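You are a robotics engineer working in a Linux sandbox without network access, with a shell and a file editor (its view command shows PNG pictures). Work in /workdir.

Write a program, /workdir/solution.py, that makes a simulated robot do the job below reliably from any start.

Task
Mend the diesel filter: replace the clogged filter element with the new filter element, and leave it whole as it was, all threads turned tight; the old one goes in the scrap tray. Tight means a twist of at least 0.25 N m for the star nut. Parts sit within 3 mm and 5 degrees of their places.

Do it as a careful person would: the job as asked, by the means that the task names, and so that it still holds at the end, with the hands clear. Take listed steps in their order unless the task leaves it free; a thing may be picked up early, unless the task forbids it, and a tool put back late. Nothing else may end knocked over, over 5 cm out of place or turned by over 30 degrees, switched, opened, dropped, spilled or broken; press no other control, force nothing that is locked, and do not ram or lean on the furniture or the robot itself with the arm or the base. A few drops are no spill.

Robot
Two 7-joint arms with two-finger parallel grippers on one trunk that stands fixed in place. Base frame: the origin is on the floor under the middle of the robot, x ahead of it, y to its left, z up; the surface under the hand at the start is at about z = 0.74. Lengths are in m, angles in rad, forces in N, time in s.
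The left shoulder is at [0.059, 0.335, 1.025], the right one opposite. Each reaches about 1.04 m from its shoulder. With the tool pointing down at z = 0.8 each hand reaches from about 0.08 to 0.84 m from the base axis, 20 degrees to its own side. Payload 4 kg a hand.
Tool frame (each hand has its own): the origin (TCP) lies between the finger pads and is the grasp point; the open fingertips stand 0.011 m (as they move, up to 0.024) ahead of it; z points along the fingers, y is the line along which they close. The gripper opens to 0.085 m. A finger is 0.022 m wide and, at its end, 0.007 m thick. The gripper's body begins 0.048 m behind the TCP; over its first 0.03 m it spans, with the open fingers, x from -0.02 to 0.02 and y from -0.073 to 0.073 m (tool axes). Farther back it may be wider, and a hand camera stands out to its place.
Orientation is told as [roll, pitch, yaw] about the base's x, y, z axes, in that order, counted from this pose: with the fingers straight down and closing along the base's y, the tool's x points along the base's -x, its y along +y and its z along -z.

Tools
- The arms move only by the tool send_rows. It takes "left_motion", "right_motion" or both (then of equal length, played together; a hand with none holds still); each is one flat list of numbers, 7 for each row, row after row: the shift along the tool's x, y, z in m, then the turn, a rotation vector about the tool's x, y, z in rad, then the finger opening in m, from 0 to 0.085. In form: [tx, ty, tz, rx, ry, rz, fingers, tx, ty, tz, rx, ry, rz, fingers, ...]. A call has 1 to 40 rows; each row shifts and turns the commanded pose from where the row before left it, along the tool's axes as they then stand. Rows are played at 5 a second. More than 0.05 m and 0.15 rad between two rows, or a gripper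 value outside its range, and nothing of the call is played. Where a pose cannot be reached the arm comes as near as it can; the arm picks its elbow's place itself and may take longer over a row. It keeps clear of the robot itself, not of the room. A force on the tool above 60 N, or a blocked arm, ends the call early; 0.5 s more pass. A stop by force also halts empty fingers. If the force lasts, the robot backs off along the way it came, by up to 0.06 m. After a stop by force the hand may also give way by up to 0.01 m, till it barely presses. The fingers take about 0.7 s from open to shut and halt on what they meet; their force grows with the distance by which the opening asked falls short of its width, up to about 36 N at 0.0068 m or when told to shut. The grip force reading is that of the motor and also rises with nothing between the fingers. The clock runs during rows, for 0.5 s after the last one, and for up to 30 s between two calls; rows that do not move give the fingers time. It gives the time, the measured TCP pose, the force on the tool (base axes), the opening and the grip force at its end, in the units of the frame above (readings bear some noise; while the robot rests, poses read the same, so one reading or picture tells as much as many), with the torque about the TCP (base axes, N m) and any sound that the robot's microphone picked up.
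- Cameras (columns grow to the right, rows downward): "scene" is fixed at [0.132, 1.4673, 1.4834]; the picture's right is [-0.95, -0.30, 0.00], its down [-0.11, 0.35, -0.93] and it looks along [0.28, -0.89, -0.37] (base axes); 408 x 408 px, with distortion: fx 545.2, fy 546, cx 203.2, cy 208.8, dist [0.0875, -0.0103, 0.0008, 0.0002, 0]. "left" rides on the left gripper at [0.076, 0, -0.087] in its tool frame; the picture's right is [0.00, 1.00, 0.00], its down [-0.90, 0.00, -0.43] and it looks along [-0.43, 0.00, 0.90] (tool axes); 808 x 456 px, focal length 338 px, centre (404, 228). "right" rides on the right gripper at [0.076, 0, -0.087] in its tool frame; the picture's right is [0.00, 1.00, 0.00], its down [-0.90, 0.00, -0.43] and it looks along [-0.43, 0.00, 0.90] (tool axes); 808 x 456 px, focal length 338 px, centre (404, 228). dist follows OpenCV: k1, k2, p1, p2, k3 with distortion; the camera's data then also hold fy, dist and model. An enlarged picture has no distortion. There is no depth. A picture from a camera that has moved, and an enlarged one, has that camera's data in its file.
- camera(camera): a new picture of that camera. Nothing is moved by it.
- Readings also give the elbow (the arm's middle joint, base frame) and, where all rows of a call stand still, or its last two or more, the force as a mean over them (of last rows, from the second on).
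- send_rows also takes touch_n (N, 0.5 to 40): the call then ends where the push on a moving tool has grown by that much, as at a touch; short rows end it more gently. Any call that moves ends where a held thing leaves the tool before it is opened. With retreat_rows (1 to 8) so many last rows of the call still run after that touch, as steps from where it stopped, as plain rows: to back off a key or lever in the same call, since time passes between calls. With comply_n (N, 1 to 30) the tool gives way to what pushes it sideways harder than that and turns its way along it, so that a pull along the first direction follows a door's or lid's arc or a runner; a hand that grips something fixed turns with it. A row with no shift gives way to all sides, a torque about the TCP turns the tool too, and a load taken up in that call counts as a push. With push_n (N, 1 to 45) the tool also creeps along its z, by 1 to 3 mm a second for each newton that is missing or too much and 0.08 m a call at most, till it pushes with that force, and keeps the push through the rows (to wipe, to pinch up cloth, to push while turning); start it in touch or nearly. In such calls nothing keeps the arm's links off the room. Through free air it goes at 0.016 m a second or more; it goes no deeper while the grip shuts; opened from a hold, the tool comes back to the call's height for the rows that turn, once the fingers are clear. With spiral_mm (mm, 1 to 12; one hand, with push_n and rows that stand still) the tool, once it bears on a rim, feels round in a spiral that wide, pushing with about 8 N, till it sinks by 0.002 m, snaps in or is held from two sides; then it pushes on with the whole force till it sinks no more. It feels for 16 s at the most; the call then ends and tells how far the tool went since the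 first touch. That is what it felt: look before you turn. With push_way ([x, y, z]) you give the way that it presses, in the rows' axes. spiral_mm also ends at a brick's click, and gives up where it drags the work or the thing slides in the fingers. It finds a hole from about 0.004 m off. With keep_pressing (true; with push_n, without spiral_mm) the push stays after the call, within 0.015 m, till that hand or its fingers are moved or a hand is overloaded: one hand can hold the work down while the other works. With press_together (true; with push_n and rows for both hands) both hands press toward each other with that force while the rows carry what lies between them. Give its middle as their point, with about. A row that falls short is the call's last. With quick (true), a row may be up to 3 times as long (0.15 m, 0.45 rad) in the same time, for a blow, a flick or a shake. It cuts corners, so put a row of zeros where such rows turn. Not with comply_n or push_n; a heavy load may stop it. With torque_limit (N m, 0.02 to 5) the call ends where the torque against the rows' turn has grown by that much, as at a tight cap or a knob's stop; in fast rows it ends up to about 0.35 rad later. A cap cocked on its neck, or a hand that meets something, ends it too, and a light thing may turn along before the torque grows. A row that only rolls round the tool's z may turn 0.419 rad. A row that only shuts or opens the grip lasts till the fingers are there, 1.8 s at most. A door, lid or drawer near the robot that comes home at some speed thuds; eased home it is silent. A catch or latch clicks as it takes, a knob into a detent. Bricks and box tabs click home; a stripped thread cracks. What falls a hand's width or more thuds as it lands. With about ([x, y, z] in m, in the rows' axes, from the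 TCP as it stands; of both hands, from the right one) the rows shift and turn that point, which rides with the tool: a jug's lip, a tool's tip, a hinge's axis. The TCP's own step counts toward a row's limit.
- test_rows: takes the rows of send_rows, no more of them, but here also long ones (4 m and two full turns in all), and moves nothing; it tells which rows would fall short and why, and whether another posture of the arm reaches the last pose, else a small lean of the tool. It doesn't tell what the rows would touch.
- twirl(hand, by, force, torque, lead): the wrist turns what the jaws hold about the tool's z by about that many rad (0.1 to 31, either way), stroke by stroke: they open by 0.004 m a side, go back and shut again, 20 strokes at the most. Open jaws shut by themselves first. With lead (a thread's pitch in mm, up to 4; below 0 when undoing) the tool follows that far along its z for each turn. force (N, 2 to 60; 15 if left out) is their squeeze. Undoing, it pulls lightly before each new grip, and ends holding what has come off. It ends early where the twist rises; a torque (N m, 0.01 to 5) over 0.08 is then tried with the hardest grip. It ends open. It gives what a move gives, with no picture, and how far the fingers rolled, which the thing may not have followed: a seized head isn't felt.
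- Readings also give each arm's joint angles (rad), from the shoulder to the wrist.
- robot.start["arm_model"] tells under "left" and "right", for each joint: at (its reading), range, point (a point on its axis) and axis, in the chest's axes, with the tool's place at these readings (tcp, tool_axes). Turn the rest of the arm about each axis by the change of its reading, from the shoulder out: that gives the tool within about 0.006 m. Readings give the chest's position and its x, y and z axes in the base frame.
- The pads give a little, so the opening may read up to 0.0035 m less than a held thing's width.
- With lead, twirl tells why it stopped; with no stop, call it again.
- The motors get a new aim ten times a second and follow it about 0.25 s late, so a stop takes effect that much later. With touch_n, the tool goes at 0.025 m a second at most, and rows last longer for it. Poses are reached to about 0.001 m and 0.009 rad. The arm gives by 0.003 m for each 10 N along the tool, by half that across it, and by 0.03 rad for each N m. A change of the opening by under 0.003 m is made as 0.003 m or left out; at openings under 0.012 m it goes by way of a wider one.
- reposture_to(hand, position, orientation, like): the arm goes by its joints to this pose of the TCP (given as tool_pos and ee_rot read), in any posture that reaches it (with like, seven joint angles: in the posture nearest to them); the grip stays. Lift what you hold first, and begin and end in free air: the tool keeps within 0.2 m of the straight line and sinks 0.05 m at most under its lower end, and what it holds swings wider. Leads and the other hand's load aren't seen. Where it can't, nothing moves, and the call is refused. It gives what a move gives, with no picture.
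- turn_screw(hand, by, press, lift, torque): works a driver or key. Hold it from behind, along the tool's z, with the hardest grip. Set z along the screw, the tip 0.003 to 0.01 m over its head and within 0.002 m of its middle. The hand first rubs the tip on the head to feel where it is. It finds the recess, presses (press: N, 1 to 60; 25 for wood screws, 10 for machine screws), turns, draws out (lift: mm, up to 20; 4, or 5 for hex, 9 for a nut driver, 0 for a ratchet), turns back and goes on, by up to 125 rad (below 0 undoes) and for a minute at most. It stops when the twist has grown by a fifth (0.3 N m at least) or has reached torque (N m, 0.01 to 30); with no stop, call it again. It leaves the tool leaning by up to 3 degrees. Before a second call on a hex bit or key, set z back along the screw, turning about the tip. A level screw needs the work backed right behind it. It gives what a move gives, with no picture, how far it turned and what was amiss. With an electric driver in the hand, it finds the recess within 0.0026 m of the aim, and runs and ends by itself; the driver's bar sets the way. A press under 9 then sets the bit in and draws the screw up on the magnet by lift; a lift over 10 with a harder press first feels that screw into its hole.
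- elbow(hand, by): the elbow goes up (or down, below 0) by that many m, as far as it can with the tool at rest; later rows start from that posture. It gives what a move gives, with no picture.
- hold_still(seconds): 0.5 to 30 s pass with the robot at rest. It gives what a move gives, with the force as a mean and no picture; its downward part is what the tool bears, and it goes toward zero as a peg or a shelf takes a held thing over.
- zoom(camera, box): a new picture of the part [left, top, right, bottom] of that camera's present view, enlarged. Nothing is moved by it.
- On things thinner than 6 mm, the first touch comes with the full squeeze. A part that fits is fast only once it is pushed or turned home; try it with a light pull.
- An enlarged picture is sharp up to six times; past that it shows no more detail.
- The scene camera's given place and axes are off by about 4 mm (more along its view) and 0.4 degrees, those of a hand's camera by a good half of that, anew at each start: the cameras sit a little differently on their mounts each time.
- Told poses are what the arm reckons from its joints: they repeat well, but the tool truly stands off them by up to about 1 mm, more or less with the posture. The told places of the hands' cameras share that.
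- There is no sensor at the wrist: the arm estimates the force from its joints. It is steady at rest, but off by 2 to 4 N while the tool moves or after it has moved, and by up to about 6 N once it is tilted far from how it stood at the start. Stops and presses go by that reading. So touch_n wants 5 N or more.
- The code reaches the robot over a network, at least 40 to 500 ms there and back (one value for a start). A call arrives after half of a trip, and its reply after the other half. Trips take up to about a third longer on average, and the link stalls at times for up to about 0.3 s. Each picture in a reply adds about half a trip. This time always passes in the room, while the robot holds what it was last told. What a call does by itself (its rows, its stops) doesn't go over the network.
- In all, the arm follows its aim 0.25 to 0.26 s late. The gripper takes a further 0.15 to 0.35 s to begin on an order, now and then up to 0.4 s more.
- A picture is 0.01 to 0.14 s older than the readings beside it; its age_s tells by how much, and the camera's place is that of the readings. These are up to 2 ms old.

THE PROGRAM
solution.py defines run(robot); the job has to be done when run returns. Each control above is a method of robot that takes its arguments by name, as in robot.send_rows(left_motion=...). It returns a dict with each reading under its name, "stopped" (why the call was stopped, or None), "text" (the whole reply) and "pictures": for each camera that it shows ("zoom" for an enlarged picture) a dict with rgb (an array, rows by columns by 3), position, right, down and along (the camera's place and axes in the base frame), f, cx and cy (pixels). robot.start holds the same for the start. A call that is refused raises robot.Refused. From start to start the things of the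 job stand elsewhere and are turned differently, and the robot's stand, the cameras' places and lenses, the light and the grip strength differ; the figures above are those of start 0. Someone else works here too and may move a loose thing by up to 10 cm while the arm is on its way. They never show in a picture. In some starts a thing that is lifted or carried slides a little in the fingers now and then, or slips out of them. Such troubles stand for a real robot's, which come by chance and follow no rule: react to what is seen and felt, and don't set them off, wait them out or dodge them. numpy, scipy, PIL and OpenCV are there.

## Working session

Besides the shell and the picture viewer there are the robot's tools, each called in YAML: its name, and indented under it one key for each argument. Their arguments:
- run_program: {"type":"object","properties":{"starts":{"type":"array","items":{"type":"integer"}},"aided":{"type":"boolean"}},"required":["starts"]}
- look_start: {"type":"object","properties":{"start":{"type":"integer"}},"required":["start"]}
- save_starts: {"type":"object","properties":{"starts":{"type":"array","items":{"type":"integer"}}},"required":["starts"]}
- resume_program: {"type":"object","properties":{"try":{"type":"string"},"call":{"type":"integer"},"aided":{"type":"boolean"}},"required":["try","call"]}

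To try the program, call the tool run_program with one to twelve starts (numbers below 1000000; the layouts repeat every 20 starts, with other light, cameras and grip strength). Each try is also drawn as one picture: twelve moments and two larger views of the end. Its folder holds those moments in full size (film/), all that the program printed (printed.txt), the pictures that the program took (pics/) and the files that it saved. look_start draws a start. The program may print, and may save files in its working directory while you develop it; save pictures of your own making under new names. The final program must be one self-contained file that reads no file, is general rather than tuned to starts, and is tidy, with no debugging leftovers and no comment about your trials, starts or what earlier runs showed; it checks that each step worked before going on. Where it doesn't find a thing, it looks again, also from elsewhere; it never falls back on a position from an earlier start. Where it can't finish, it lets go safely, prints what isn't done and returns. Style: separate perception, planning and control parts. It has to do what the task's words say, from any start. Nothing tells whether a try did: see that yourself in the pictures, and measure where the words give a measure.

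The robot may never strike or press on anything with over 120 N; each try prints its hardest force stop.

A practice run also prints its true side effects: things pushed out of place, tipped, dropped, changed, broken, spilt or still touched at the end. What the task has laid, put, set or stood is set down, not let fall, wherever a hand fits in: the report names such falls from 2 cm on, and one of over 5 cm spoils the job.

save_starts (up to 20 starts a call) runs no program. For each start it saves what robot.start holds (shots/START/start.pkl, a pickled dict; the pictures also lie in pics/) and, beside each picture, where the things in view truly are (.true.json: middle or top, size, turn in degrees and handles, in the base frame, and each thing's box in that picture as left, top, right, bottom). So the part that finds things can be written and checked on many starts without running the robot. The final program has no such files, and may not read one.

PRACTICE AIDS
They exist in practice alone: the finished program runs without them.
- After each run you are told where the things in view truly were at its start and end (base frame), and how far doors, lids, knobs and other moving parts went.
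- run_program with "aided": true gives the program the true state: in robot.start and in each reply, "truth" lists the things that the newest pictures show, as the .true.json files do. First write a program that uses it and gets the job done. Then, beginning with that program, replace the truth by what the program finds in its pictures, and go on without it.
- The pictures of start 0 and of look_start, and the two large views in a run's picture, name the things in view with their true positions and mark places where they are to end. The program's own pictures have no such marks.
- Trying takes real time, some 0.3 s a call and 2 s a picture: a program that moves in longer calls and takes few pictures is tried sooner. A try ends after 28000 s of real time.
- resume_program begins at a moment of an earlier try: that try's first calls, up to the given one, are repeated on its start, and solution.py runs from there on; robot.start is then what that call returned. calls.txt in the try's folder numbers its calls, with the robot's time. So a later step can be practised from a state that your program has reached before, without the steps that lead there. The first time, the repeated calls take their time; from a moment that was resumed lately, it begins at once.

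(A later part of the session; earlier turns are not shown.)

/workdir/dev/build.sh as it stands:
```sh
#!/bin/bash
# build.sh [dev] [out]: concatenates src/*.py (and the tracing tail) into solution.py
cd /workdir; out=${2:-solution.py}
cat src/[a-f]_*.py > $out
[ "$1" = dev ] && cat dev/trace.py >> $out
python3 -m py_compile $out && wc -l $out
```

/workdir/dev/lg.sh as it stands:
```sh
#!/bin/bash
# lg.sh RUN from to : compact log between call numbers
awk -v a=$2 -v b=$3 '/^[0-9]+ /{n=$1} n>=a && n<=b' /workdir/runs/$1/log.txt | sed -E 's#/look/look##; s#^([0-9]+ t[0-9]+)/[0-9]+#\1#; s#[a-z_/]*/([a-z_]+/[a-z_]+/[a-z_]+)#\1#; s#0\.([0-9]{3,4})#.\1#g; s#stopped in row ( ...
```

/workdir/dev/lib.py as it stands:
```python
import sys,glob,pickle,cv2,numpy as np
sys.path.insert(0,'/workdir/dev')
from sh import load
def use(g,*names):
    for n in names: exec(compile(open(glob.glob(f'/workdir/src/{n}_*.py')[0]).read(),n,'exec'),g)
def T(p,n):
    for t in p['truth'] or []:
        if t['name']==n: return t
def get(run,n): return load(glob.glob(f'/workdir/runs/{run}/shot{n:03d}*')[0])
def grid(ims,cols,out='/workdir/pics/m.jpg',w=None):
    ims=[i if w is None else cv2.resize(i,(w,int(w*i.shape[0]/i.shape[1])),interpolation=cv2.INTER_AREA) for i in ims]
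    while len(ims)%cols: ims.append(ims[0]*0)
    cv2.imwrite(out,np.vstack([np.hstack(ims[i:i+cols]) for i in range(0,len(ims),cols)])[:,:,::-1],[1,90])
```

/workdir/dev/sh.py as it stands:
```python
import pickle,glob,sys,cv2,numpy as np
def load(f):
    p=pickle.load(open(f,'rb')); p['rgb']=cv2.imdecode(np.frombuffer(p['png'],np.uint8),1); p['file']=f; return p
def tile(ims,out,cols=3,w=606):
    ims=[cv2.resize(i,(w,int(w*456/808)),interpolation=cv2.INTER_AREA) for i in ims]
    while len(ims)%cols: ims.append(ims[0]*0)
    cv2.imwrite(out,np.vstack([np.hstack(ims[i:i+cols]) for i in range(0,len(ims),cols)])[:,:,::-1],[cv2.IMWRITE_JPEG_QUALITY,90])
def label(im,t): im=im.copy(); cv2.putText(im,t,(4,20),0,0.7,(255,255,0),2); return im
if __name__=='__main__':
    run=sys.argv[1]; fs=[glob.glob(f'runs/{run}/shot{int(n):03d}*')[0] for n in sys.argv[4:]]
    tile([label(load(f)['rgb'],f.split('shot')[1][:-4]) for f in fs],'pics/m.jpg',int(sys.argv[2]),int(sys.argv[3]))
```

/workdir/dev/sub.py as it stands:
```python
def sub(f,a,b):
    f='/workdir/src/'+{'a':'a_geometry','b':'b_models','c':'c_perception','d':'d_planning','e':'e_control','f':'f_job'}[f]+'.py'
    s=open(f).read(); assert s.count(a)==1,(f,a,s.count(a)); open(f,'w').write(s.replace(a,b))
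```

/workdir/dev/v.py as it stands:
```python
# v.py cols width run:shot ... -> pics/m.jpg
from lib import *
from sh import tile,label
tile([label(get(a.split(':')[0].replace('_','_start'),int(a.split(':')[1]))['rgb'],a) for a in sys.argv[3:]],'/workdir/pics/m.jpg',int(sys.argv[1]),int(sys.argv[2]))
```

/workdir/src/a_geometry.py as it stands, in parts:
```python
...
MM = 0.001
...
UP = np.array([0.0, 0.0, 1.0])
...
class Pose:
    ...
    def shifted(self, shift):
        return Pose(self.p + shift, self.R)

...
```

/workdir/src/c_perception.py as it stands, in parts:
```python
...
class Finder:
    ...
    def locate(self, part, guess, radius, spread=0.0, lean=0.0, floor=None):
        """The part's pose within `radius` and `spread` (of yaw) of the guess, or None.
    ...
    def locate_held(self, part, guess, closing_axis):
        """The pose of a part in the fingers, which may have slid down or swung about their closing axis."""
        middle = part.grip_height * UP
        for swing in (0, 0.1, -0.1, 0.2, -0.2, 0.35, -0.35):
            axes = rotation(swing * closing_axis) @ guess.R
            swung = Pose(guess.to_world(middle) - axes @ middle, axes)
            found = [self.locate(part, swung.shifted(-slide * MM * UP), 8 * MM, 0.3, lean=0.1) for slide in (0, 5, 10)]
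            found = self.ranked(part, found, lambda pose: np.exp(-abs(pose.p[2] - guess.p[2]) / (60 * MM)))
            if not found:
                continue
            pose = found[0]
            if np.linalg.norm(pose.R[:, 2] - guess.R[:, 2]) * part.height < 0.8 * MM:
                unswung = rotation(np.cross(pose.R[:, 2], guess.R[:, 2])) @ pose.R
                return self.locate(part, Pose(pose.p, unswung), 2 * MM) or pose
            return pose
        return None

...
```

```bash
cd /workdir/dev; cat e4.py; cat mkinj.py inject.py; cat > /tmp/ed.py <<'EOF'
from sub import sub
sub('c','''            found = [self.locate(part, swung.shifted(-slide * MM * UP), 8 * MM, 0.3, lean=0.1) for slide in (0, 5, 10)]
''','''            found = [self.locate(part, swung.shifted(-slide * UP), 8 * MM, 0.3, lean=0.1)
                     for slide in np.arange(0, part.clearance + MM, 5 * MM)]
''')
EOF
PYTHONPATH=. python3 /tmp/ed.py
```

```text
# replay of the looks at held parts, with the guess as logged and with it 7 mm too high
from e1 import *
def job(run):
    pal=palette(run); out=[]; L=open(f'/workdir/runs/{run}/log.txt').read().split('\n'); n=None
    for l in L:
        m=re.match(r'\d+ (zoom|camera) #(\d+) (\S+)',l)
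        if m: n=int(m[2])
        m=re.match(r' +locate_held (.+?) [\d.]+s (?:NONE near (\S+) (\S+) (\S+)|(\S+) (\S+) (\S+) yaw (\S+) .* moved (\S+) (\S+) (\S+))',l)
        if not m: continue
        P=NM[m[1]]; g=np.array([float(x) for x in m.groups()[1:4]]) if m[2] else np.array([float(x) for x in m.groups()[4:7]])-np.array([float(x) for x in m.groups()[8:]])*1e-3
        p=get(run,n); t=truth(p['truth']); F=Finder(mk(p,p['mount']),pal)
        if P not in t: continue
        R=[F.locate_held(P,Pose.upright(g+dz*UP,np.radians(float(m[8] or 0))),p['R'][:,1]) for dz in (0,.007)]
        out.append((P.name,f'{run}:{n}',[None if q is None else (q.p-t[P][0].p)*1e3 for q in R]))
    return out
if __name__=='__main__':
    runs=sorted(r for r in os.listdir('/workdir/runs') if r[:3] in sys.argv[1].split(','))
    with mp.Pool(2) as pool: R=sum(pool.map(job,runs,1),[])
    for name in NM:
        X=[r for r in R if r[0]==name]
        for k in (0,1):
            E=np.array([r[2][k] for r in X if r[2][k] is not None])
            if len(E): print(name,f'{len(E)}/{len(X)} rms',np.sqrt((E**2).mean(0)).round(1),'max',abs(E).max(0).round(1),end=' | ' if k==0 else '\n')
# mkinj.py start:word:phase:share ... -> builds solution.py with injected drops
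import sys,pickle,os,numpy as np
D={}
for a in sys.argv[1:]:
    n,w,ph,sh=a.split(':'); s=pickle.load(open(f'/workdir/shots/{n}/start.pkl','rb')); k=tuple(np.round(s['left_tool_pos']+s['right_tool_pos'],3).tolist()); assert k not in D; D[k]=(w,ph,float(sh))
os.system('/workdir/dev/build.sh dev'); open('/workdir/solution.py','a').write(open('/workdir/dev/inject.py').read()+f'_DROPS = {D}\n')

# ---- practice only: lets go of one part in mid-carry, to exercise the recovery ----
_getattr0 = _Proxy.__getattr__
def _getattr1(s, name):
    call = _getattr0(s, name)
    if name != 'send_rows': return call
    def _send(**kw):
        m = kw.get('left_motion'); st = _stack(); M = _M[0]
        key = tuple(np.round(s.start['left_tool_pos'] + s.start['right_tool_pos'], 3).tolist())
        if m and len(m) >= 35 and 'carry/travel' in st and key in _DROPS and M.held is not None:
            word, phase, share = _DROPS[key]
            if word in M.held.name and phase in st:
                del _DROPS[key]
                rows = np.reshape(m, (-1, 7)); j = max(int(len(rows) * share) - 2, 0); rows = rows[:j + 4].copy()
                rows[j:, 6] = min(M.arm.width + .01, .085); _log('INJECT', M.held.name, j)
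                call(left_motion=rows.ravel().tolist())
                d = dict(call(left_motion=[0] * 6 + [0.0])); d['stopped'] = 'the held thing left the tool'
                return d
        return call(**kw)
    return _send
_Proxy.__getattr__ = _getattr1
```

```bash
cd /workdir/dev; sed -i 's/for dz in (0,.007)\]/for dz in (0,P.clearance-.003)]/' e4.py; time python3 e4.py 028,034
```

```text
clogged element 19/19 rms [0.8 0.7 0.4] max [1.8 1.1 0.9] | clogged element 19/19 rms [0.9 0.7 0.4] max [1.8 1.1 0.9]
new element 19/19 rms [1.  0.8 0.4] max [2.  1.5 1. ] | new element 19/19 rms [1.  0.8 0.4] max [2.  1.5 1. ]
pressure plate 39/39 rms [1.1 0.8 0.8] max [2.1 1.7 2.5] | pressure plate 39/39 rms [1.2 0.9 0.9] max [3.  1.9 2.5]
dome 37/37 rms [0.9 0.8 0.5] max [2.  1.7 0.9] | dome 37/37 rms [0.9 0.8 0.5] max [2.  1.7 0.9]
star nut 37/37 rms [1.  1.1 0.4] max [1.8 2.4 1. ] | star nut 37/37 rms [1.  1.1 0.4] max [1.8 2.4 1. ]
real	1m19.443s
user	2m33.647s
sys	0m1.140s
```

```bash
cd /workdir; grep -H INJECT -A1 runs/032*/log.txt | grep -v "^--" | sed -E 's#runs/##; s#/log.txt.# #' | cut -c1-110 | paste - - | sed -E 's/\t\S+ [0-9]+ t\S+//' | cut -c1-140; python3 dev/mkinj.py 53:dome:stud:0.6 55:plate:stud:0.6 59:clogged:scrap:0.5 60:dome:park:0.5 61:dome:stud:0.8 62:plate:park:0.5 64:nut:park:0.6 65:new:stud:0.6 66:plate:stud:0.4 67:dome:park:0.7 68:nut:stud:0.7 69:plate:park:0.7
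```

```text
032_start46 INJECT new element 1 put_on/start_on_stud/enter_stud/carry/travel/move 5  p 0.4979 0.3039 1.0206 r 0.000 0
032_start50 INJECT dome 2 put_on/start_on_stud/enter_stud/carry/travel/move 6  p 0.4642 0.0721 1.0256 r -0.002 
032_start51 INJECT dome 4 take_off/put_aside/park/carry/travel/move 8  p 0.6830 0.2500 0.9126 r 0.002 0.002 3.01
032_start52 INJECT dome 5 put_on/start_on_stud/enter_stud/carry/travel/move 9  p 0.6037 0.0461 1.0237 r 0.005 0
032_start53 INJECT dome 0 take_off/put_aside/park/carry/travel/move 4  p 0.3754 -0.0797 1.0245 r -0.003 -0.007 2
032_start54 INJECT pressure plate 5 put_on/start_on_stud/enter_stud/carry/travel/move 9  p 0.5842 -0.0282 0.9475 r -0.006
032_start56 INJECT new element 7 put_on/start_on_stud/enter_stud/carry/travel/move 11  p 0.5852 0.0222 1.0171 r 0.003 
032_start57 INJECT pressure plate 0 take_off/put_aside/park/carry/travel/move 4  p 0.5723 0.2292 0.9508 r 0.002 0.004 2.93
032_start59 INJECT clogged element 0 scrap/carry/travel/move 4  p 0.5293 -0.1267 1.0207 r 0.003 -0.543 -0.255 F -1.9 -1.5 
032_start76 INJECT pressure plate 4 take_off/put_aside/park/carry/travel/move 8  p 0.6456 0.2998 0.9130 r 0.004 0.004 3.08
032_start79 INJECT pressure plate 1 put_on/start_on_stud/enter_stud/carry/travel/move 5  p 0.3946 0.1407 0.9536 r -0.003 
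1999 solution.py
```

run_program:
  starts: [53,55,59,60,61,62,64,65,66,67,68,69]
  aided: true

```text
start 53: the program ran to its end; ended at 592 s after 261 calls; force stops 0; side effects: none; picture: runs/035_start53/film.png
truly, at the start (base frame, m): new filter element middle [0.501, 0.063, 0.792], turned -48.0 degrees; filter dome middle [0.535, -0.08, 0.863], turned -90.0 degrees; star nut middle [0.535, -0.08, 0.918], turned -90.0 degrees; filter scrap top [0.535, -0.345, 0.756], turned -90.0 degrees; diesel filter bowl middle [0.535, -0.08, 0.834], turned -90.0 degrees; filter job board middle [0.605, -0.08, 0.746], turned -90.0 degrees
truly, at the end (base frame, m): new filter element middle [0.535, -0.08, 0.818], turned -62.0 degrees; pressure plate middle [0.534, -0.08, 0.864], turned -92.0 degrees; filter spring middle [0.534, -0.08, 0.875], turned -91.0 degrees; filter dome middle [0.541, -0.196, 0.788], turned 82.0 degrees; star nut middle [0.623, 0.095, 0.764], turned 86.0 degrees; clogged filter element middle [0.53, -0.339, 0.796], turned -104.0 degrees; filter scrap top [0.537, -0.352, 0.756], turned -90.0 degrees; diesel filter bowl middle [0.535, -0.08, 0.834], turned -90.0 degrees; filter job board middle [0.605, -0.08, 0.746], turned -90.0 degrees; scrap tray middle [0.537, -0.352, 0.767], turned -90.0 degrees
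Trying again: the new element isn't between the fingers.
Trying again: a part slipped out of the fingers.
Trying again: a part slipped out of the fingers.
Stopped: the dome lies where the hand can't take it. Not done: fit the dome; screw the star nut tight; check that the clogged element is still in the tray.

start 55: the program ran to its end; ended at 826 s after 381 calls; force stops 0; side effects: none; picture: runs/035_start55/film.png
truly, at the start (base frame, m): new filter element middle [0.45, 0.202, 0.792], turned -20.0 degrees; filter dome middle [0.535, 0.02, 0.863], turned -90.0 degrees; star nut middle [0.535, 0.019, 0.918], turned -90.0 degrees; filter scrap top [0.535, -0.245, 0.756], turned -90.0 degrees; scrap tray middle [0.535, -0.245, 0.767], turned -90.0 degrees; diesel filter bowl middle [0.535, 0.02, 0.834], turned -90.0 degrees
truly, at the end (base frame, m): new filter element middle [0.535, 0.021, 0.818], turned -42.0 degrees; pressure plate middle [0.535, 0.02, 0.864], turned -98.0 degrees; filter spring middle [0.481, 0.099, 0.775], turned -173.0 degrees; filter dome middle [0.376, 0.019, 0.782], turned -101.0 degrees; star nut middle [0.565, 0.202, 0.764], turned 73.0 degrees; clogged filter element middle [0.54, -0.236, 0.796], turned -101.0 degrees; filter scrap top [0.535, -0.245, 0.756], turned -90.0 degrees; diesel filter bowl middle [0.536, 0.02, 0.834], turned -90.0 degrees; filter job board middle [0.605, 0.02, 0.746], turned -90.0 degrees
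Trying again: a part slipped out of the fingers.
Stopped: the spring doesn't stand where the hand can take it. Not done: see that the spring sits on the pressure plate; fit the dome; screw the star nut tight; check that the clogged element is still in the tray.

start 59: the program ran to its end; ended at 558 s after 268 calls; force stops 0; side effects: filter old was dropped, not set down; picture: runs/035_start59/film.png
truly, at the start (base frame, m): new filter element middle [0.472, 0.217, 0.792], turned 71.0 degrees; filter dome middle [0.535, 0.02, 0.863], turned -90.0 degrees; star nut middle [0.535, 0.019, 0.918], turned -90.0 degrees; filter scrap top [0.535, -0.245, 0.756], turned -90.0 degrees; scrap tray middle [0.535, -0.245, 0.767], turned -90.0 degrees; diesel filter bowl middle [0.535, 0.02, 0.834], turned -90.0 degrees; filter job board middle [0.605, 0.02, 0.746], turned -90.0 degrees
truly, at the end (base frame, m): filter dome middle [0.535, 0.02, 0.863], turned -90.0 degrees; star nut middle [0.536, 0.02, 0.918], turned 37.0 degrees; clogged filter element middle [0.543, -0.235, 0.784], turned -178.0 degrees; filter scrap top [0.535, -0.245, 0.756], turned -90.0 degrees; scrap tray middle [0.535, -0.245, 0.767], turned -90.0 degrees; diesel filter bowl middle [0.535, 0.019, 0.834], turned -90.0 degrees; filter job board middle [0.605, 0.02, 0.746], turned -90.0 degrees
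Trying again: a part slipped out of the fingers.
Trying again: the new element isn't between the fingers.
The filter is mended.

start 60: the program ran to its end; ended at 276 s after 111 calls; force stops 0; side effects: filter lid is still touched; picture: runs/035_start60/film.png
truly, at the start (base frame, m): new filter element middle [0.512, 0.211, 0.792], turned 2.0 degrees; filter dome middle [0.585, 0.07, 0.863], turned -90.0 degrees; star nut middle [0.585, 0.07, 0.918], turned -90.0 degrees; filter scrap top [0.585, -0.195, 0.756], turned -90.0 degrees; diesel filter bowl middle [0.585, 0.07, 0.834], turned -90.0 degrees; filter job board middle [0.655, 0.07, 0.746], turned -90.0 degrees
truly, at the end (base frame, m): new filter element middle [0.512, 0.211, 0.792], turned 2.0 degrees; pressure plate middle [0.585, 0.071, 0.864], turned -90.0 degrees; filter spring middle [0.585, 0.071, 0.875], turned -90.0 degrees; filter dome middle [0.188, -0.305, 0.758], turned -98.0 degrees; star nut middle [0.624, 0.25, 0.764], turned 72.0 degrees; clogged filter element middle [0.585, 0.071, 0.818], turned -90.0 degrees; filter scrap top [0.585, -0.195, 0.756], turned -90.0 degrees; scrap tray middle [0.585, -0.195, 0.767], turned -90.0 degrees; diesel filter bowl middle [0.585, 0.07, 0.834], turned -90.0 degrees
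Trying again: a part slipped out of the fingers.
Stopped: the dome was not found. Not done: take off the dome; take off the pressure plate with its spring; put the clogged element in the scrap tray; fit the new element; fit the pressure plate; see that the spring sits on the pressure plate; fit the dome; screw the star nut tight; check that the clogged element is still in the tray.

start 61: the program ran to its end; ended at 456 s after 211 calls; force stops 0; side effects: filter lid is still touched; picture: runs/035_start61/film.png
truly, at the start (base frame, m): new filter element middle [0.476, 0.278, 0.792], turned -151.0 degrees; filter dome middle [0.535, 0.02, 0.863], turned -90.0 degrees; star nut middle [0.535, 0.02, 0.918], turned -90.0 degrees; filter scrap top [0.535, -0.245, 0.756], turned -90.0 degrees; scrap tray middle [0.535, -0.245, 0.767], turned -90.0 degrees; diesel filter bowl middle [0.535, 0.02, 0.834], turned -90.0 degrees; filter job board middle [0.605, 0.02, 0.746], turned -90.0 degrees
truly, at the end (base frame, m): new filter element middle [0.535, 0.02, 0.818], turned -179.0 degrees; pressure plate middle [0.535, 0.021, 0.864], turned -89.0 degrees; filter spring middle [0.535, 0.021, 0.875], turned -89.0 degrees; filter dome middle [0.197, 0.001, 0.775], turned -38.0 degrees; star nut middle [0.566, 0.202, 0.764], turned 49.0 degrees; clogged filter element middle [0.54, -0.236, 0.796], turned -106.0 degrees; filter scrap top [0.535, -0.245, 0.756], turned -90.0 degrees; scrap tray middle [0.535, -0.245, 0.767], turned -90.0 degrees; diesel filter bowl middle [0.535, 0.02, 0.834], turned -90.0 degrees; filter job board middle [0.605, 0.02, 0.746], turned -90.0 degrees
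Trying again: a part slipped out of the fingers.
Stopped: the dome was not found. Not done: fit the dome; screw the star nut tight; check that the clogged element is still in the tray.

start 62: the program ran to its end; ended at 604 s after 272 calls; force stops 0; side effects: none; picture: runs/035_start62/film.png
truly, at the start (base frame, m): new filter element middle [0.466, 0.283, 0.792], turned -145.0 degrees; filter dome middle [0.535, 0.02, 0.863], turned -90.0 degrees; star nut middle [0.535, 0.02, 0.918], turned -90.0 degrees; filter scrap top [0.535, -0.245, 0.756], turned -90.0 degrees; scrap tray middle [0.535, -0.245, 0.767], turned -90.0 degrees; diesel filter bowl middle [0.535, 0.02, 0.834], turned -90.0 degrees; filter job board middle [0.605, 0.02, 0.746], turned -90.0 degrees
truly, at the end (base frame, m): filter dome middle [0.534, 0.019, 0.863], turned -90.0 degrees; star nut middle [0.535, 0.02, 0.918], turned -1.0 degrees; clogged filter element middle [0.538, -0.236, 0.796], turned -105.0 degrees; filter scrap top [0.535, -0.245, 0.756], turned -90.0 degrees; scrap tray middle [0.535, -0.245, 0.767], turned -90.0 degrees; diesel filter bowl middle [0.534, 0.02, 0.834], turned -90.0 degrees; filter job board middle [0.605, 0.02, 0.746], turned -90.0 degrees
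Trying again: a part slipped out of the fingers.
Trying again: a part slipped out of the fingers.
The filter is mended.

start 64: the program ran to its end; ended at 396 s after 96 calls; force stops 0; side effects: filter knob is still touched; picture: runs/035_start64/film.png
truly, at the start (base frame, m): new filter element middle [0.58, 0.223, 0.792], turned 7.0 degrees; filter dome middle [0.635, 0.02, 0.863], turned -90.0 degrees; star nut middle [0.635, 0.02, 0.918], turned -90.0 degrees; filter scrap top [0.635, -0.245, 0.756], turned -90.0 degrees
truly, at the end (base frame, m): new filter element middle [0.58, 0.223, 0.792], turned 7.0 degrees; filter dome middle [0.635, 0.02, 0.863], turned -90.0 degrees; filter scrap top [0.635, -0.245, 0.756], turned -90.0 degrees; scrap tray middle [0.635, -0.245, 0.767], turned -90.0 degrees; diesel filter bowl middle [0.635, 0.02, 0.834], turned -90.0 degrees
Trying again: a part slipped out of the fingers.
Stopped: the star nut was not found. Not done: take off the star nut; take off the dome; take off the pressure plate with its spring; put the clogged element in the scrap tray; fit the new element; fit the pressure plate; see that the spring sits on the pressure plate; fit the dome; screw the star nut tight; check that the clogged element is still in the tray.

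start 65: the program ran to its end; ended at 649 s after 297 calls; force stops 0; side effects: none; picture: runs/035_start65/film.png
truly, at the start (base frame, m): new filter element middle [0.449, 0.24, 0.792], turned -158.0 degrees; filter dome middle [0.535, 0.02, 0.863], turned -90.0 degrees; star nut middle [0.535, 0.02, 0.918], turned -90.0 degrees; filter scrap top [0.535, -0.245, 0.756], turned -90.0 degrees; diesel filter bowl middle [0.535, 0.02, 0.834], turned -90.0 degrees
truly, at the end (base frame, m): filter dome middle [0.535, 0.019, 0.863], turned -90.0 degrees; star nut middle [0.536, 0.02, 0.918], turned 40.0 degrees; clogged filter element middle [0.529, -0.237, 0.796], turned -103.0 degrees; filter scrap top [0.535, -0.245, 0.756], turned -90.0 degrees; scrap tray middle [0.535, -0.245, 0.767], turned -90.0 degrees; diesel filter bowl middle [0.536, 0.019, 0.834], turned -90.0 degrees; filter job board middle [0.605, 0.02, 0.746], turned -90.0 degrees
Trying again: a part slipped out of the fingers.
The filter is mended.

start 66: the program ran to its end; ended at 624 s after 276 calls; force stops 0; side effects: none; picture: runs/035_start66/film.png
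truly, at the start (base frame, m): new filter element middle [0.494, 0.304, 0.792], turned -121.0 degrees; filter dome middle [0.535, 0.02, 0.863], turned -90.0 degrees; star nut middle [0.535, 0.019, 0.918], turned -90.0 degrees; filter scrap top [0.535, -0.245, 0.756], turned -90.0 degrees; diesel filter bowl middle [0.535, 0.02, 0.834], turned -90.0 degrees
truly, at the end (base frame, m): filter dome middle [0.533, 0.02, 0.863], turned -91.0 degrees; star nut middle [0.533, 0.02, 0.918], turned -7.0 degrees; clogged filter element middle [0.528, -0.235, 0.796], turned -106.0 degrees; filter scrap top [0.535, -0.245, 0.756], turned -90.0 degrees; scrap tray middle [0.535, -0.245, 0.767], turned -90.0 degrees; diesel filter bowl middle [0.533, 0.02, 0.834], turned -91.0 degrees; filter job board middle [0.605, 0.02, 0.746], turned -90.0 degrees
Trying again: a part slipped out of the fingers.
The filter is mended.

start 67: the program ran to its end; ended at 668 s after 275 calls; force stops 0; side effects: none; picture: runs/035_start67/film.png
truly, at the start (base frame, m): new filter element middle [0.609, 0.276, 0.792], turned -80.0 degrees; filter dome middle [0.635, 0.12, 0.863], turned -90.0 degrees; star nut middle [0.635, 0.12, 0.918], turned -90.0 degrees; filter scrap top [0.635, -0.145, 0.756], turned -90.0 degrees; scrap tray middle [0.635, -0.145, 0.767], turned -90.0 degrees; diesel filter bowl middle [0.635, 0.12, 0.834], turned -90.0 degrees
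truly, at the end (base frame, m): filter dome middle [0.633, 0.122, 0.863], turned 56.0 degrees; star nut middle [0.634, 0.122, 0.918], turned 49.0 degrees; clogged filter element middle [0.636, -0.143, 0.796], turned -110.0 degrees; filter scrap top [0.635, -0.144, 0.756], turned -90.0 degrees; scrap tray middle [0.635, -0.144, 0.767], turned -90.0 degrees; diesel filter bowl middle [0.633, 0.122, 0.834], turned -91.0 degrees; filter job board middle [0.705, 0.121, 0.746], turned -90.0 degrees
Trying again: a part slipped out of the fingers.
The filter is mended.

start 68: the program ran to its end; ended at 578 s after 275 calls; force stops 0; side effects: none; picture: runs/035_start68/film.png
truly, at the start (base frame, m): new filter element middle [0.515, 0.293, 0.792], turned -23.0 degrees; filter dome middle [0.535, 0.07, 0.863], turned -90.0 degrees; star nut middle [0.535, 0.069, 0.918], turned -90.0 degrees; filter scrap top [0.535, -0.195, 0.756], turned -90.0 degrees; diesel filter bowl middle [0.535, 0.07, 0.834], turned -90.0 degrees; filter job board middle [0.605, 0.07, 0.746], turned -90.0 degrees
truly, at the end (base frame, m): filter dome middle [0.534, 0.07, 0.863], turned -90.0 degrees; star nut middle [0.535, 0.07, 0.918], turned 17.0 degrees; clogged filter element middle [0.519, -0.185, 0.796], turned -103.0 degrees; filter scrap top [0.542, -0.195, 0.756], turned -91.0 degrees; scrap tray middle [0.542, -0.195, 0.767], turned -91.0 degrees; diesel filter bowl middle [0.534, 0.07, 0.834], turned -90.0 degrees; filter job board middle [0.605, 0.07, 0.746], turned -90.0 degrees
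Trying again: a part slipped out of the fingers.
The filter is mended.

start 69: the program ran to its end; ended at 591 s after 292 calls; force stops 0; side effects: none; picture: runs/035_start69/film.png
truly, at the start (base frame, m): new filter element middle [0.544, 0.329, 0.792], turned -35.0 degrees; filter dome middle [0.585, 0.07, 0.863], turned -90.0 degrees; star nut middle [0.585, 0.069, 0.918], turned -90.0 degrees; filter scrap top [0.585, -0.195, 0.756], turned -90.0 degrees; scrap tray middle [0.585, -0.195, 0.767], turned -90.0 degrees; diesel filter bowl middle [0.585, 0.07, 0.834], turned -90.0 degrees
truly, at the end (base frame, m): filter spring middle [0.52, 0.186, 0.765], turned -150.0 degrees; filter dome middle [0.584, 0.07, 0.863], turned -101.0 degrees; star nut middle [0.584, 0.07, 0.918], turned 5.0 degrees; clogged filter element middle [0.588, -0.186, 0.796], turned -107.0 degrees; filter scrap top [0.585, -0.195, 0.756], turned -90.0 degrees; scrap tray middle [0.585, -0.195, 0.767], turned -90.0 degrees; diesel filter bowl middle [0.584, 0.07, 0.834], turned -90.0 degrees; filter job board middle [0.655, 0.07, 0.746], turned -90.0 degrees
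Trying again: a part slipped out of the fingers.
Trying again: the pressure plate stuck on the stud.
The filter is mended.
```

```bash
cd /workdir; grep -nE "INJECT|>>>|share brass|T spring|fit_spring" runs/035_start69/log.txt | sed -E 's#[a-z_/]*/([a-z_]+/[a-z_]+/[a-z_]+)#\1#; s# r \S+ \S+ # r #' | cut -c1-150; grep -h "share brass" runs/03[345]*/log.txt | awk '{print $3"/"$4}' | sort | tr '\n' ' '
```

```text
135:      T spring 0.585 0.07 0.862 -90.0 0
148:INJECT pressure plate 4
151:>>> Trying again: a part slipped out of the fingers.
158:      T spring 0.534 0.249 0.775 -98.0 73
261:      T spring 0.579 0.081 0.95 -123.0 79
272:      T spring 0.579 0.081 0.93 -127.0 83
278:>>> Trying again: the pressure plate stuck on the stud.
284:      T spring 0.538 0.1 0.948 -135.0 79
290:      T spring 0.575 0.08 0.948 -133.0 77
303:      T spring 0.54 0.098 0.947 -136.0 80
308:      T spring 0.578 0.079 0.948 -134.0 78
320:      T spring 0.574 0.086 0.882 -136.0 81
322:184 t370/756 hover_over/travel/move 2  p 0.5816 0.0731 0.9748 r 2.684 F -1.3 -0.3 0.9 Mz 0.06 w 0.0696 j7 0.201 j13 0.7 0.5
323:185 zoom #51 glance/look/look
325:186 zoom #52 fit_spring/look/look
326:      share brass 0.80 0.61
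358:      T spring 0.575 0.084 0.882 -146.0 90
379:      T spring 0.572 0.086 0.882 -138.0 73
402:      T spring 0.521 0.186 0.765 -150.0 180
485:      T spring 0.52 0.186 0.765 -150.0 180
506:>>> The filter is mended.
0.76/0.13 0.76/0.19 0.80/0.00 0.80/0.00 0.80/0.00 0.80/0.02 0.80/0.02 0.80/0.03 0.80/0.04 0.80/0.08 0.80/0.08 0.80/0.10 0.80/0.11 0.80/0.13 0.80/0.13 0.80/0.13 0.80/0.17 0.80/0.18 0.80/0.20 0.80/0.21 0.80/0.23 0.80/0.24 0.80/0.24 0.80/0.24 0.80/0.25 0.80/0.25 0.80/0.31 0.80/0.44 0.80/0.61 0.80/0.73 
```

```bash
cd /workdir; grep -H "share brass" runs/0[23]*/log.txt | awk '$4>0.3{print $1,$3,$4}' | sed 's#runs/##; s#/log.txt:##' | tr '\n' ';'; echo; grep -B1 "share brass" runs/035_start55/log.txt runs/035_start66/log.txt runs/035_start62/log.txt| cut -c1-110; dev/lg.sh 035_start69 150 186 150 | grep -vE "NONE|^  T (dome|star|new|clog|scrap|board)" | tail -50; python3 dev/v.py 2 640 035_69:40 035_69:52
```

```text
022_start1 brass 0.80;022_start3 brass 0.80;022_start4 brass 0.76;022_start6 brass 0.80;023_start20 brass 0.80;023_start25 brass 0.80;023_start28 brass 0.80;023_start29 brass 0.80;023_start30 brass 0.80;023_start32 brass 0.76;023_start33 brass 0.76;023_start35 brass 0.80;023_start36 brass 0.76;023_start37 brass 0.80;023_start39 brass 0.80;027_start29 brass 0.80;027_start31 brass 0.80;027_start42 brass 0.80;027_start44 brass 0.80;027_start47 brass 0.80;027_start48 brass 0.80;027_start50 brass 0.80;027_start53 brass 0.80;027_start54 brass 0.80;027_start56 brass 0.80;027_start57 brass 0.80;027_start58 brass 0.80;028_start60 brass 0.80;028_start62 brass 0.80;028_start63 brass 0.80;028_start64 brass 0.76;028_start65 brass 0.80;028_start66 brass 0.80;028_start67 brass 0.80;028_start68 brass 0.80;028_start69 brass 0.80;028_start70 brass 0.80;028_start71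 brass 0.80;030_start41 brass 0.80;030_start43 brass 0.80;030_start45 brass 0.80;030_start72 brass 0.80;030_start73 brass 0.80;030_start74 brass 0.80;030_start75 brass 0.80;030_start76 brass 0.80;030_start78 brass 0.80;030_start79 brass 0.80;031_start40 brass 0.80;031_start46 brass 0.80;031_start47 brass 0.80;031_start49 brass 0.80;031_start73 brass 0.80;031_start74 brass 0.80;031_start75 brass 0.80;031_start76 brass 0.80;031_start77 brass 0.80;031_start78 brass 0.80;031_start79 brass 0.80;032_start46 brass 0.80;032_start50 brass 0.80;032_start51 brass 0.80;032_start52 brass 0.80;032_start53 brass 0.80;032_start54 brass 0.80;032_start56 brass 0.76;032_start57 brass 0.80;032_start76 brass 0.80;032_start79 brass 0.80;033_start5000 brass 0.80;033_start5001 brass 0.80;033_start5002 brass 0.80;033_start5003 brass 0.80;033_start5004 brass 0.80;033_start5005 brass 0.80;033_start5006 brass 0.80;033_start5007 brass 0.80;033_start5008 brass 0.80;033_start5009 brass 0.80;033_start5010 brass 0.76;033_start5011 brass 0.80;034_start41 brass 0.80;034_start44 brass 0.80;034_start47 brass 0.80;034_start49 brass 0.80;034_start52 brass 0.80;034_start58 brass 0.80;034_start63 brass 0.80;034_start75 brass 0.80;035_start53 brass 0.76;035_start55 brass 0.80;035_start59 brass 0.80;035_start61 brass 0.80;035_start62 brass 0.80;035_start65 brass 0.80;035_start66 brass 0.80;035_start67 brass 0.80;035_start68 brass 0.80;035_start69 brass 0.80;
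runs/035_start55/log.txt-219 zoom #61 fit_spring/look/look
runs/035_start55/log.txt:      share brass 0.80 0.73
--
runs/035_start66/log.txt-184 zoom #52 fit_spring/look/look
runs/035_start66/log.txt:      share brass 0.80 0.13
--
runs/035_start62/log.txt-184 zoom #53 fit_spring/look/look
runs/035_start62/log.txt:      share brass 0.80 0.24
161 t340 lower_to_seat/lower_to/feel 18 {'touch_n': 6.0} p .5820 .0716 .9173 r -.011 -.035 2.674 F 2.8 -2.1 0.1 Mz 0.02 w .0476 j7 .257 j13 0.7 0.6 ST
162 t342 lower_to_seat/lower_to/feel 14 {'touch_n': 6.0} p .5821 .0711 .9116 r -.007 -.040 2.683 F 2.8 -1.8 -0.3 Mz 0.02 w .0476 j7 0.25 j13 0.7 0.5 S
163 t343 lower_to_seat/lower_to/feel 13 {'touch_n': 6.0} p .5821 .0715 .9060 r -.007 -.040 2.681 F 0.6 -1.2 -0.7 Mz 0.05 w .0476 j7 .253 j13 0.7 0.5 S
164 t344 lower_to_seat/lower_to/feel 11 {'touch_n': 6.0} p .5820 .0713 .9046 r -.007 -.040 2.683 F 2.6 0.0 -0.3 Mz 0.06 w .0476 j7 0.25 j13 0.7 0.5 ST
>>> Trying again: the pressure plate stuck on the stud.
165 t346 regroup/rise_to/move 3  p .5790 .0723 .9490 r -.007 -.045 2.683 F -0.4 -0.3 -0.3 Mz 0.24 w .0476 j7 .229 j13 0.7 0.5
166 t347 sight_stud/travel/move 3  p .5415 .0931 .9503 r .005 -.011 2.676 F -0.5 -1.4 0.8 Mz -0.01 w .0476 j7 .269 j13 0.8 0.5
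167 zoom #46 start_on_stud/sight_stud/sight_filter
  T pressure plate .544 .092 .925 -93.0 2
  T spring .538 0.1 .948 -135.0 79
  T filter bowl .584 0.07 .752 -90.0 0
  locate filter bowl 0.5s .5832 .0713 .7519 yaw -0.6 lean 0.0 moved -1.3 0.0 -0.1 m 170 err -0.8 1.3 -0.1
168 t348 carry/travel/move 2  p .5772 .0727 .9498 r .000 -.049 2.668 F -2.9 -0.3 -0.1 Mz 0.04 w .0476 j7 .236 j13 0.7 0.5
169 zoom #47 enter_stud/sight_held/look
  T pressure plate .579 .072 .926 -94.0 1
  T spring .575 0.08 .948 -133.0 77
  locate pressure plate 0.2s .5807 .0718 .9277 yaw -15.4 lean 1.3 moved 0.8 -0.5 0.4 m 28 err 1.7 -0.2 1.7
  locate pressure plate 0.1s .5787 .0727 .9258 yaw -15.4 lean 1.3 moved -1.2 0.4 3.5 m 39 err -0.3 0.7 -0.2
  locate pressure plate 0.0s .5792 .0725 .9263 yaw -15.4 lean 0.6 moved 0.5 -0.2 0.5 m 32 err 0.2 0.5 0.3
  locate_held pressure plate 0.3s .5792 .0725 .9263 yaw -15.4 lean 0.6 moved -0.7 0.2 -1.0 m 32 err 0.2 0.5 0.3
170 t350 carry/travel/move 2  p .5790 .0724 .9460 r .000 -.049 2.668 F -2.1 -0.5 1.0 Mz 0.1 w .0476 j7 .237 j13 0.7 0.5
171 t352 enter_stud/lower_to/feel 9 {'touch_n': 5.0} p .5786 .0722 .9408 r .000 -.049 2.668 F -1.8 -0.9 2.8 Mz 0.05 w .0476 j7 .237 j13 0.7 0.5 STOP6 
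172 t353 enter_stud/lower_to/feel 7 {'touch_n': 5.0} p .5790 .0719 .9407 r -.009 -.047 2.668 F -2.3 -0.5 0.3 Mz -0.06 w .0476 j7 .232 j13 0.7 0.5 STOP
173 t354 start_on_stud/rise_to/move 2  p .5786 .0721 .9507 r -.009 -.047 2.668 F -1.1 -0.2 -0.4 Mz 0.03 w .0476 j7 .229 j13 0.7 0.5
174 t355 sight_stud/travel/move 3  p .5423 .0913 .9498 r 2.679 F -0.2 0.0 0.9 Mz 0.13 w .0476 j7 0.25 j13 0.8 0.5
175 zoom #48 start_on_stud/sight_stud/sight_filter
  T pressure plate .545 0.09 .925 -93.0 3
  T spring 0.54 .098 .947 -136.0 80
  locate filter bowl 0.6s .5833 .0711 .7523 yaw -0.6 lean 0.0 moved 0.1 -0.2 0.3 m 183 err -0.7 1.1 0.3
176 t357 carry/travel/move 3  p .5813 .0721 .9505 r -.005 -.039 2.679 F -2.5 -0.9 -0.4 Mz 0.01 w .0476 j7 .216 j13 0.7 0.5
177 zoom #49 enter_stud/sight_held/look
  T pressure plate .583 .071 .927 -93.0 0
  T spring .578 .079 .948 -134.0 78
  locate pressure plate 0.1s .5846 .0703 .9282 yaw -14.8 lean 2.3 moved 1.0 -1.6 1.2 m 28 err 1.6 -0.7 1.2
  locate pressure plate 0.0s .5827 .0730 .9236 yaw -14.7 lean 4.1 moved -0.9 1.1 1.7 m 22 err -0.3 2.0 -3.4
  locate_held pressure plate 0.2s .5846 .0703 .9282 yaw -14.8 lean 2.3 moved 1.0 -1.6 1.2 m 28 err 1.6 -0.7 1.2
178 t358 carry/travel/move 2  p .5804 .0728 .9446 r -.001 -.078 2.679 F -1.4 -1.5 1.5 Mz 0.1 w .0476 j7 .213 j13 0.7 0.5
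179 t361 enter_stud/lower_to/feel 9 {'touch_n': 5.0} p .5822 .0717 .9297 r .000 -.069 2.677 F 1.9 -3.6 -0.3 Mz 0.04 w .0476 j7 0.22 j13 0.7 0.5 STOP9 
180 t365 lower_to_seat/lower_to/feel 19 {'touch_n': 6.0} p .5821 .0715 .8819 r -.004 -.075 2.676 F 1.3 -0.5 1.5 Mz 0.01 w .0476 j7 .232 j13 0.7 0.5 ST
181 t367 put_on/release/set_fingers 1  p .5805 .0731 .8822 r -.003 -.075 2.685 F 0.6 0.1 1.0 Mz 0.02 w .0696 j7 .227 j13 0.7 0.5
182 t368 put_on/move 6  p .5811 .0738 .9703 r -.003 -.075 2.685 F -1.2 0.6 -0.1 Mz 0.12 w .0696 j7 .187 j13 0.7 0.5
183 zoom #50 put_on/sight/glance
  T pressure plate .584 .071 .858 -93.0 0
  T spring .574 .086 .882 -136.0 81
  locate pressure plate 0.2s .5835 .0716 .8575 yaw -0.0 lean 0.0 moved 0.2 0.5 -0.5 m 35 err -0.5 0.6 -0.5
184 t370 hover_over/travel/move 2  p .5816 .0731 .9748 r 2.684 F -1.3 -0.3 0.9 Mz 0.06 w .0696 j7 .201 j13 0.7 0.5
185 zoom #51 hover_over/sight/glance
  locate pressure plate 0.2s .5831 .0720 .8579 yaw -0.0 lean 0.0 moved -0.3 0.4 0.4 m 30 err -0.9 1.0 -0.1
186 zoom #52 fit_spring
  share brass 0.80 0.61
```

View /workdir/pics/m.jpg

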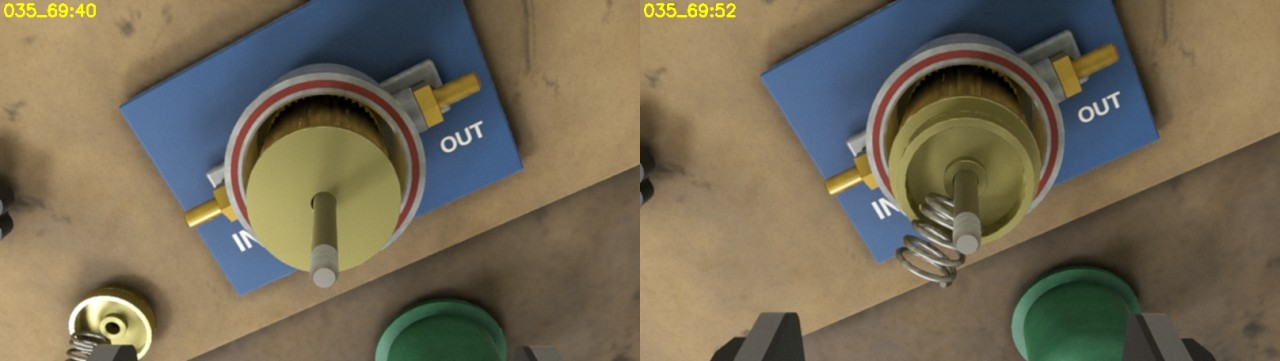

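```bash
cd /workdir; dev/lg.sh 035_start55 219 381 140 | grep -vE "NONE|^  T (dome|star|new|clog|scrap|board|press|filter)|test_rows|(zoom|camera) #" | grep -E "T spring|>>>|shut_on|STOP|locate spring" | awk '!/locate spring/ || /err/' | cut -c1-125 | head -70; for r in 53 62; do grep -E "left the tool|INJECT" runs/035_start$r/log.txt | cut -c1-150; done
```

```text
  locate spring 0.4s .4805 .0312 .7746 yaw 166.2 lean 96.1 moved -43.1 11.0 0.2 m 14 err 12.4 -68.8 -1.8
  locate spring 0.3s .4857 .0985 .7615 yaw -0.0 lean 0.0 moved -50.9 78.2 -1.5 m 17 err 4.7 -0.5 -0.5
  locate spring 0.3s .4778 .1018 .7513 yaw -0.0 lean 0.0 moved -7.9 3.3 -11.7 m 12 err -3.2 2.8 -10.7
  locate spring 0.4s .4800 .0866 .7642 yaw 91.4 lean 90.8 moved 7.3 -11.9 -10.2 m 27 err -1.3 0.6 -11.0
  locate spring 0.4s .4790 .1116 .7617 yaw 88.7 lean 90.1 moved 6.3 13.1 -12.7 m 26 err -2.3 -0.4 -13.4
  locate spring 0.5s .4796 .1151 .7626 yaw 95.8 lean 86.3 moved 6.9 16.6 -11.8 m 22 err -1.1 3.1 -11.6
  locate spring 0.0s .4809 .1013 .7600 yaw -0.0 lean 0.0 moved -4.8 2.8 -1.4 m 7 err -0.1 2.3 -2.0
  locate spring 0.3s .4802 .0865 .7665 yaw 90.5 lean 88.1 moved 0.2 -0.1 2.3 m 25 err -1.2 0.5 -8.0
  locate spring 0.3s .4839 .0815 .7666 yaw 95.7 lean 92.8 moved 3.7 -5.1 0.1 m 42 err 2.2 -4.6 -9.0
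246 t545 grasp/shut_on/set_fingers 1  p .3763 .0218 .7968 r 2.358 F -0.5 -3.2 -0.5 Mz -0.06 w .0659 j7 -0.01 j13 0.8 -0.0
  locate spring 0.3s .4830 .0816 .7671 yaw 95.8 lean 93.2 moved -0.9 0.2 0.5 m 44 err 1.7 -4.4 -8.6
  locate spring 0.3s .4842 .0817 .7662 yaw 96.3 lean 92.0 moved 1.2 0.1 -0.9 m 36 err 2.6 -4.3 -9.3
271 t600 grasp/shut_on/set_fingers 1  p .3561 .1021 .7962 r 2.480 F -1.4 -1.4 -0.1 Mz 0.02 w .0659 j7 -.031 j13 0.6 -0.0
276 t609 set_down/lower_to/feel 10 {'touch_n': 6.0} p .3758 .0195 .7964 r 2.360 F -0.3 -2.3 -2.6 Mz -0.07 w .0659 j7 -.072 j1
  locate spring 0.3s .4833 .0809 .7655 yaw 98.4 lean 93.5 moved -0.9 -0.8 -0.7 m 37 err 1.9 -5.1 -10.3
  locate spring 0.3s .4832 .0814 .7663 yaw 97.4 lean 93.0 moved -0.1 0.5 0.8 m 41 err 1.8 -4.6 -9.4
296 t651 grasp/shut_on/set_fingers 1  p .3775 .0200 .7954 r 2.367 F 0.2 -2.3 -1.5 Mz 0.05 w .0659 j7 -.099 j13 0.7 -0.1
301 t661 set_down/lower_to/feel 10 {'touch_n': 6.0} p .3563 .0983 .7953 r 2.475 F -0.4 -1.7 -0.1 Mz -0.01 w .0659 j7 -.082 j1
  locate spring 0.3s .4834 .0813 .7660 yaw 97.9 lean 92.4 moved 0.2 -0.0 -0.3 m 40 err 2.0 -4.7 -9.6
  locate spring 0.3s .4831 .0810 .7654 yaw 98.3 lean 93.0 moved -0.3 -0.3 -0.6 m 45 err 1.8 -5.0 -10.3
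321 t704 grasp/shut_on/set_fingers 1  p .3562 .1003 .7959 r 2.477 F -0.1 -2.9 -0.5 Mz 0.01 w .0659 j7 -.112 j13 0.6 -0.1
326 t714 set_down/lower_to/feel 11 {'touch_n': 6.0} p .3756 .0206 .7958 r 2.363 F -0.8 -2.0 -2.4 Mz -0.06 w .0659 j7 -.143 j1
  locate spring 0.3s .4832 .0809 .7652 yaw 101.5 lean 93.3 moved 0.1 -0.2 -0.2 m 40 err 1.8 -5.2 -10.5
  locate spring 0.3s .4835 .0808 .7651 yaw 101.3 lean 93.1 moved 0.4 -0.0 -0.2 m 45 err 2.0 -5.2 -10.6
346 t757 grasp/shut_on/set_fingers 1  p .3766 .0202 .7962 r 2.367 F 1.8 -2.9 0.3 Mz 0.09 w .0659 j7 -.168 j13 0.7 -0.2
351 t766 set_down/lower_to/feel 10 {'touch_n': 6.0} p .3556 .0988 .7961 r 2.471 F 0.0 -0.9 -1.4 Mz 0.05 w .0659 j7 -.159 j13 
  locate spring 0.3s .4836 .0805 .7649 yaw 103.7 lean 94.2 moved 0.1 -0.3 -0.2 m 38 err 2.1 -5.5 -11.1
  locate spring 0.3s .4830 .0806 .7650 yaw 99.8 lean 93.2 moved -0.6 0.1 -0.3 m 40 err 1.7 -5.4 -10.7
371 t809 grasp/shut_on/set_fingers 1  p .3564 .0993 .7965 r 2.479 F -0.7 -1.6 0.3 Mz -0.07 w .0659 j7 -.182 j13 0.5 -0.2
376 t819 set_down/lower_to/feel 10 {'touch_n': 6.0} p .3770 .0182 .7965 r 2.367 F 0.3 -0.9 -0.9 Mz 0.08 w .0659 j7 -.201 j13 
>>> Stopped: the spring doesn't stand where the hand can take it. Not done: see that the spring sits on the pressure plate; f
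145 t342/654 put_on/start_on_stud/enter_stud/carry/travel/move 10  p 0.5650 0.0631 1.0085 r 0.003 -0.002 2.646 F -1.3 -1.2 -0.7 Mz 0.12 w 0.0 j7 0.122
INJECT dome 4
INJECT pressure plate 4
115 t270/546 scrap/pick/draw_off_stud/feel 34 {'touch_n': 12.0} p 0.5339 0.0192 0.9676 r -0.004 -0.548 -0.082 F -1.3 -1.5 -4.0 Mz 0.25 w 0.042 j7 2.23
```

```bash
cd /workdir; grep -E "^ +T spring" runs/035_start55/log.txt | tail -3; grep -E "(zoom|camera) #" runs/035_start55/log.txt | sed -n '62,76p' | sed -E 's#/look/look##; s#[a-z_/]*/([a-z_]+/[a-z_]+/[a-z_]+)#\1#' | tr '\n' ';'; echo; grep -E "(zoom|camera) #" runs/035_start53/log.txt | tail -9 | sed -E 's#/look/look##; s#[a-z_/]*/([a-z_]+/[a-z_]+/[a-z_]+)#\1#' | tr '\n' ';'; grep -E "^ +T dome|locate dome.*err" runs/035_start53/log.txt | tail -5; python3 dev/v.py 2 640 035_55:66 035_55:70 035_53:$(ls runs/035_start53 | grep shot | tail -2 | head -1 | cut -c5-7 | sed 's/^0*//') 035_53:$(ls runs/035_start53 | grep shot | tail -1 | cut -c5-7 | sed 's/^0*//')
```

```text
      T spring 0.525 0.3 0.781 -60.0 0
      T spring 0.525 0.299 0.756 -60.0 0
      T spring 0.481 0.099 0.775 -173.0 91
221 camera #62 fit_spring/search/scan;223 camera #63 fit_spring/search/scan;224 zoom #64 fit_spring/search/scan;226 camera #65 fit_spring/search/scan;227 zoom #66 fit_spring/search/scan;229 zoom #67 start_on_stud/sight_stud/sight_filter;232 zoom #68 hover_over/sight/glance;234 camera #69 approach/stand_up/free_spots;236 zoom #70 hover_over/sight/glance;238 camera #71 make_room/put_aside/free_spots;241 zoom #72 hover_over/sight/glance;244 zoom #73 pick/grasp/glance;249 zoom #74 set_down/sight_held/look;254 zoom #75 park/sight/glance;257 zoom #76 hover_over/sight/glance;
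246 zoom #75 regroup/sight/glance;247 zoom #76 regroup/sight/glance;248 camera #77 regroup/sight/scan;250 camera #78 sight/search/scan;251 zoom #79 sight/search/scan;253 zoom #80 start_on_stud/sight_stud/sight_filter;255 zoom #81 hover_over/sight/glance;257 camera #82 approach/stand_up/free_spots;259 zoom #83 hover_over/sight/glance;      locate dome 0.7s 0.5622 -0.1987 0.8291 yaw 163.3 lean 142.4 moved 129.6 -118.8 -4.0 m 44 err -4.0 3.2 7.4
      locate dome 1.1s 0.5792 -0.2106 0.7936 yaw 158.3 lean 96.8 moved 80.9 -15.3 0.1 m 74 err -1.0 1.0 0.5
      locate dome 0.1s 0.5793 -0.2106 0.7934 yaw 158.5 lean 96.8 moved -0.4 0.6 1.9 m 78 err -1.0 1.0 0.4
      locate dome 0.8s 0.5797 -0.2105 0.7927 yaw 158.7 lean 96.7 moved 0.4 0.1 -0.7 m 65 err -0.6 0.9 -0.2
      locate dome 0.8s 0.5799 -0.2104 0.7934 yaw 158.7 lean 96.8 moved 0.2 0.1 0.0 m 65 err -0.4 1.0 0.4
```

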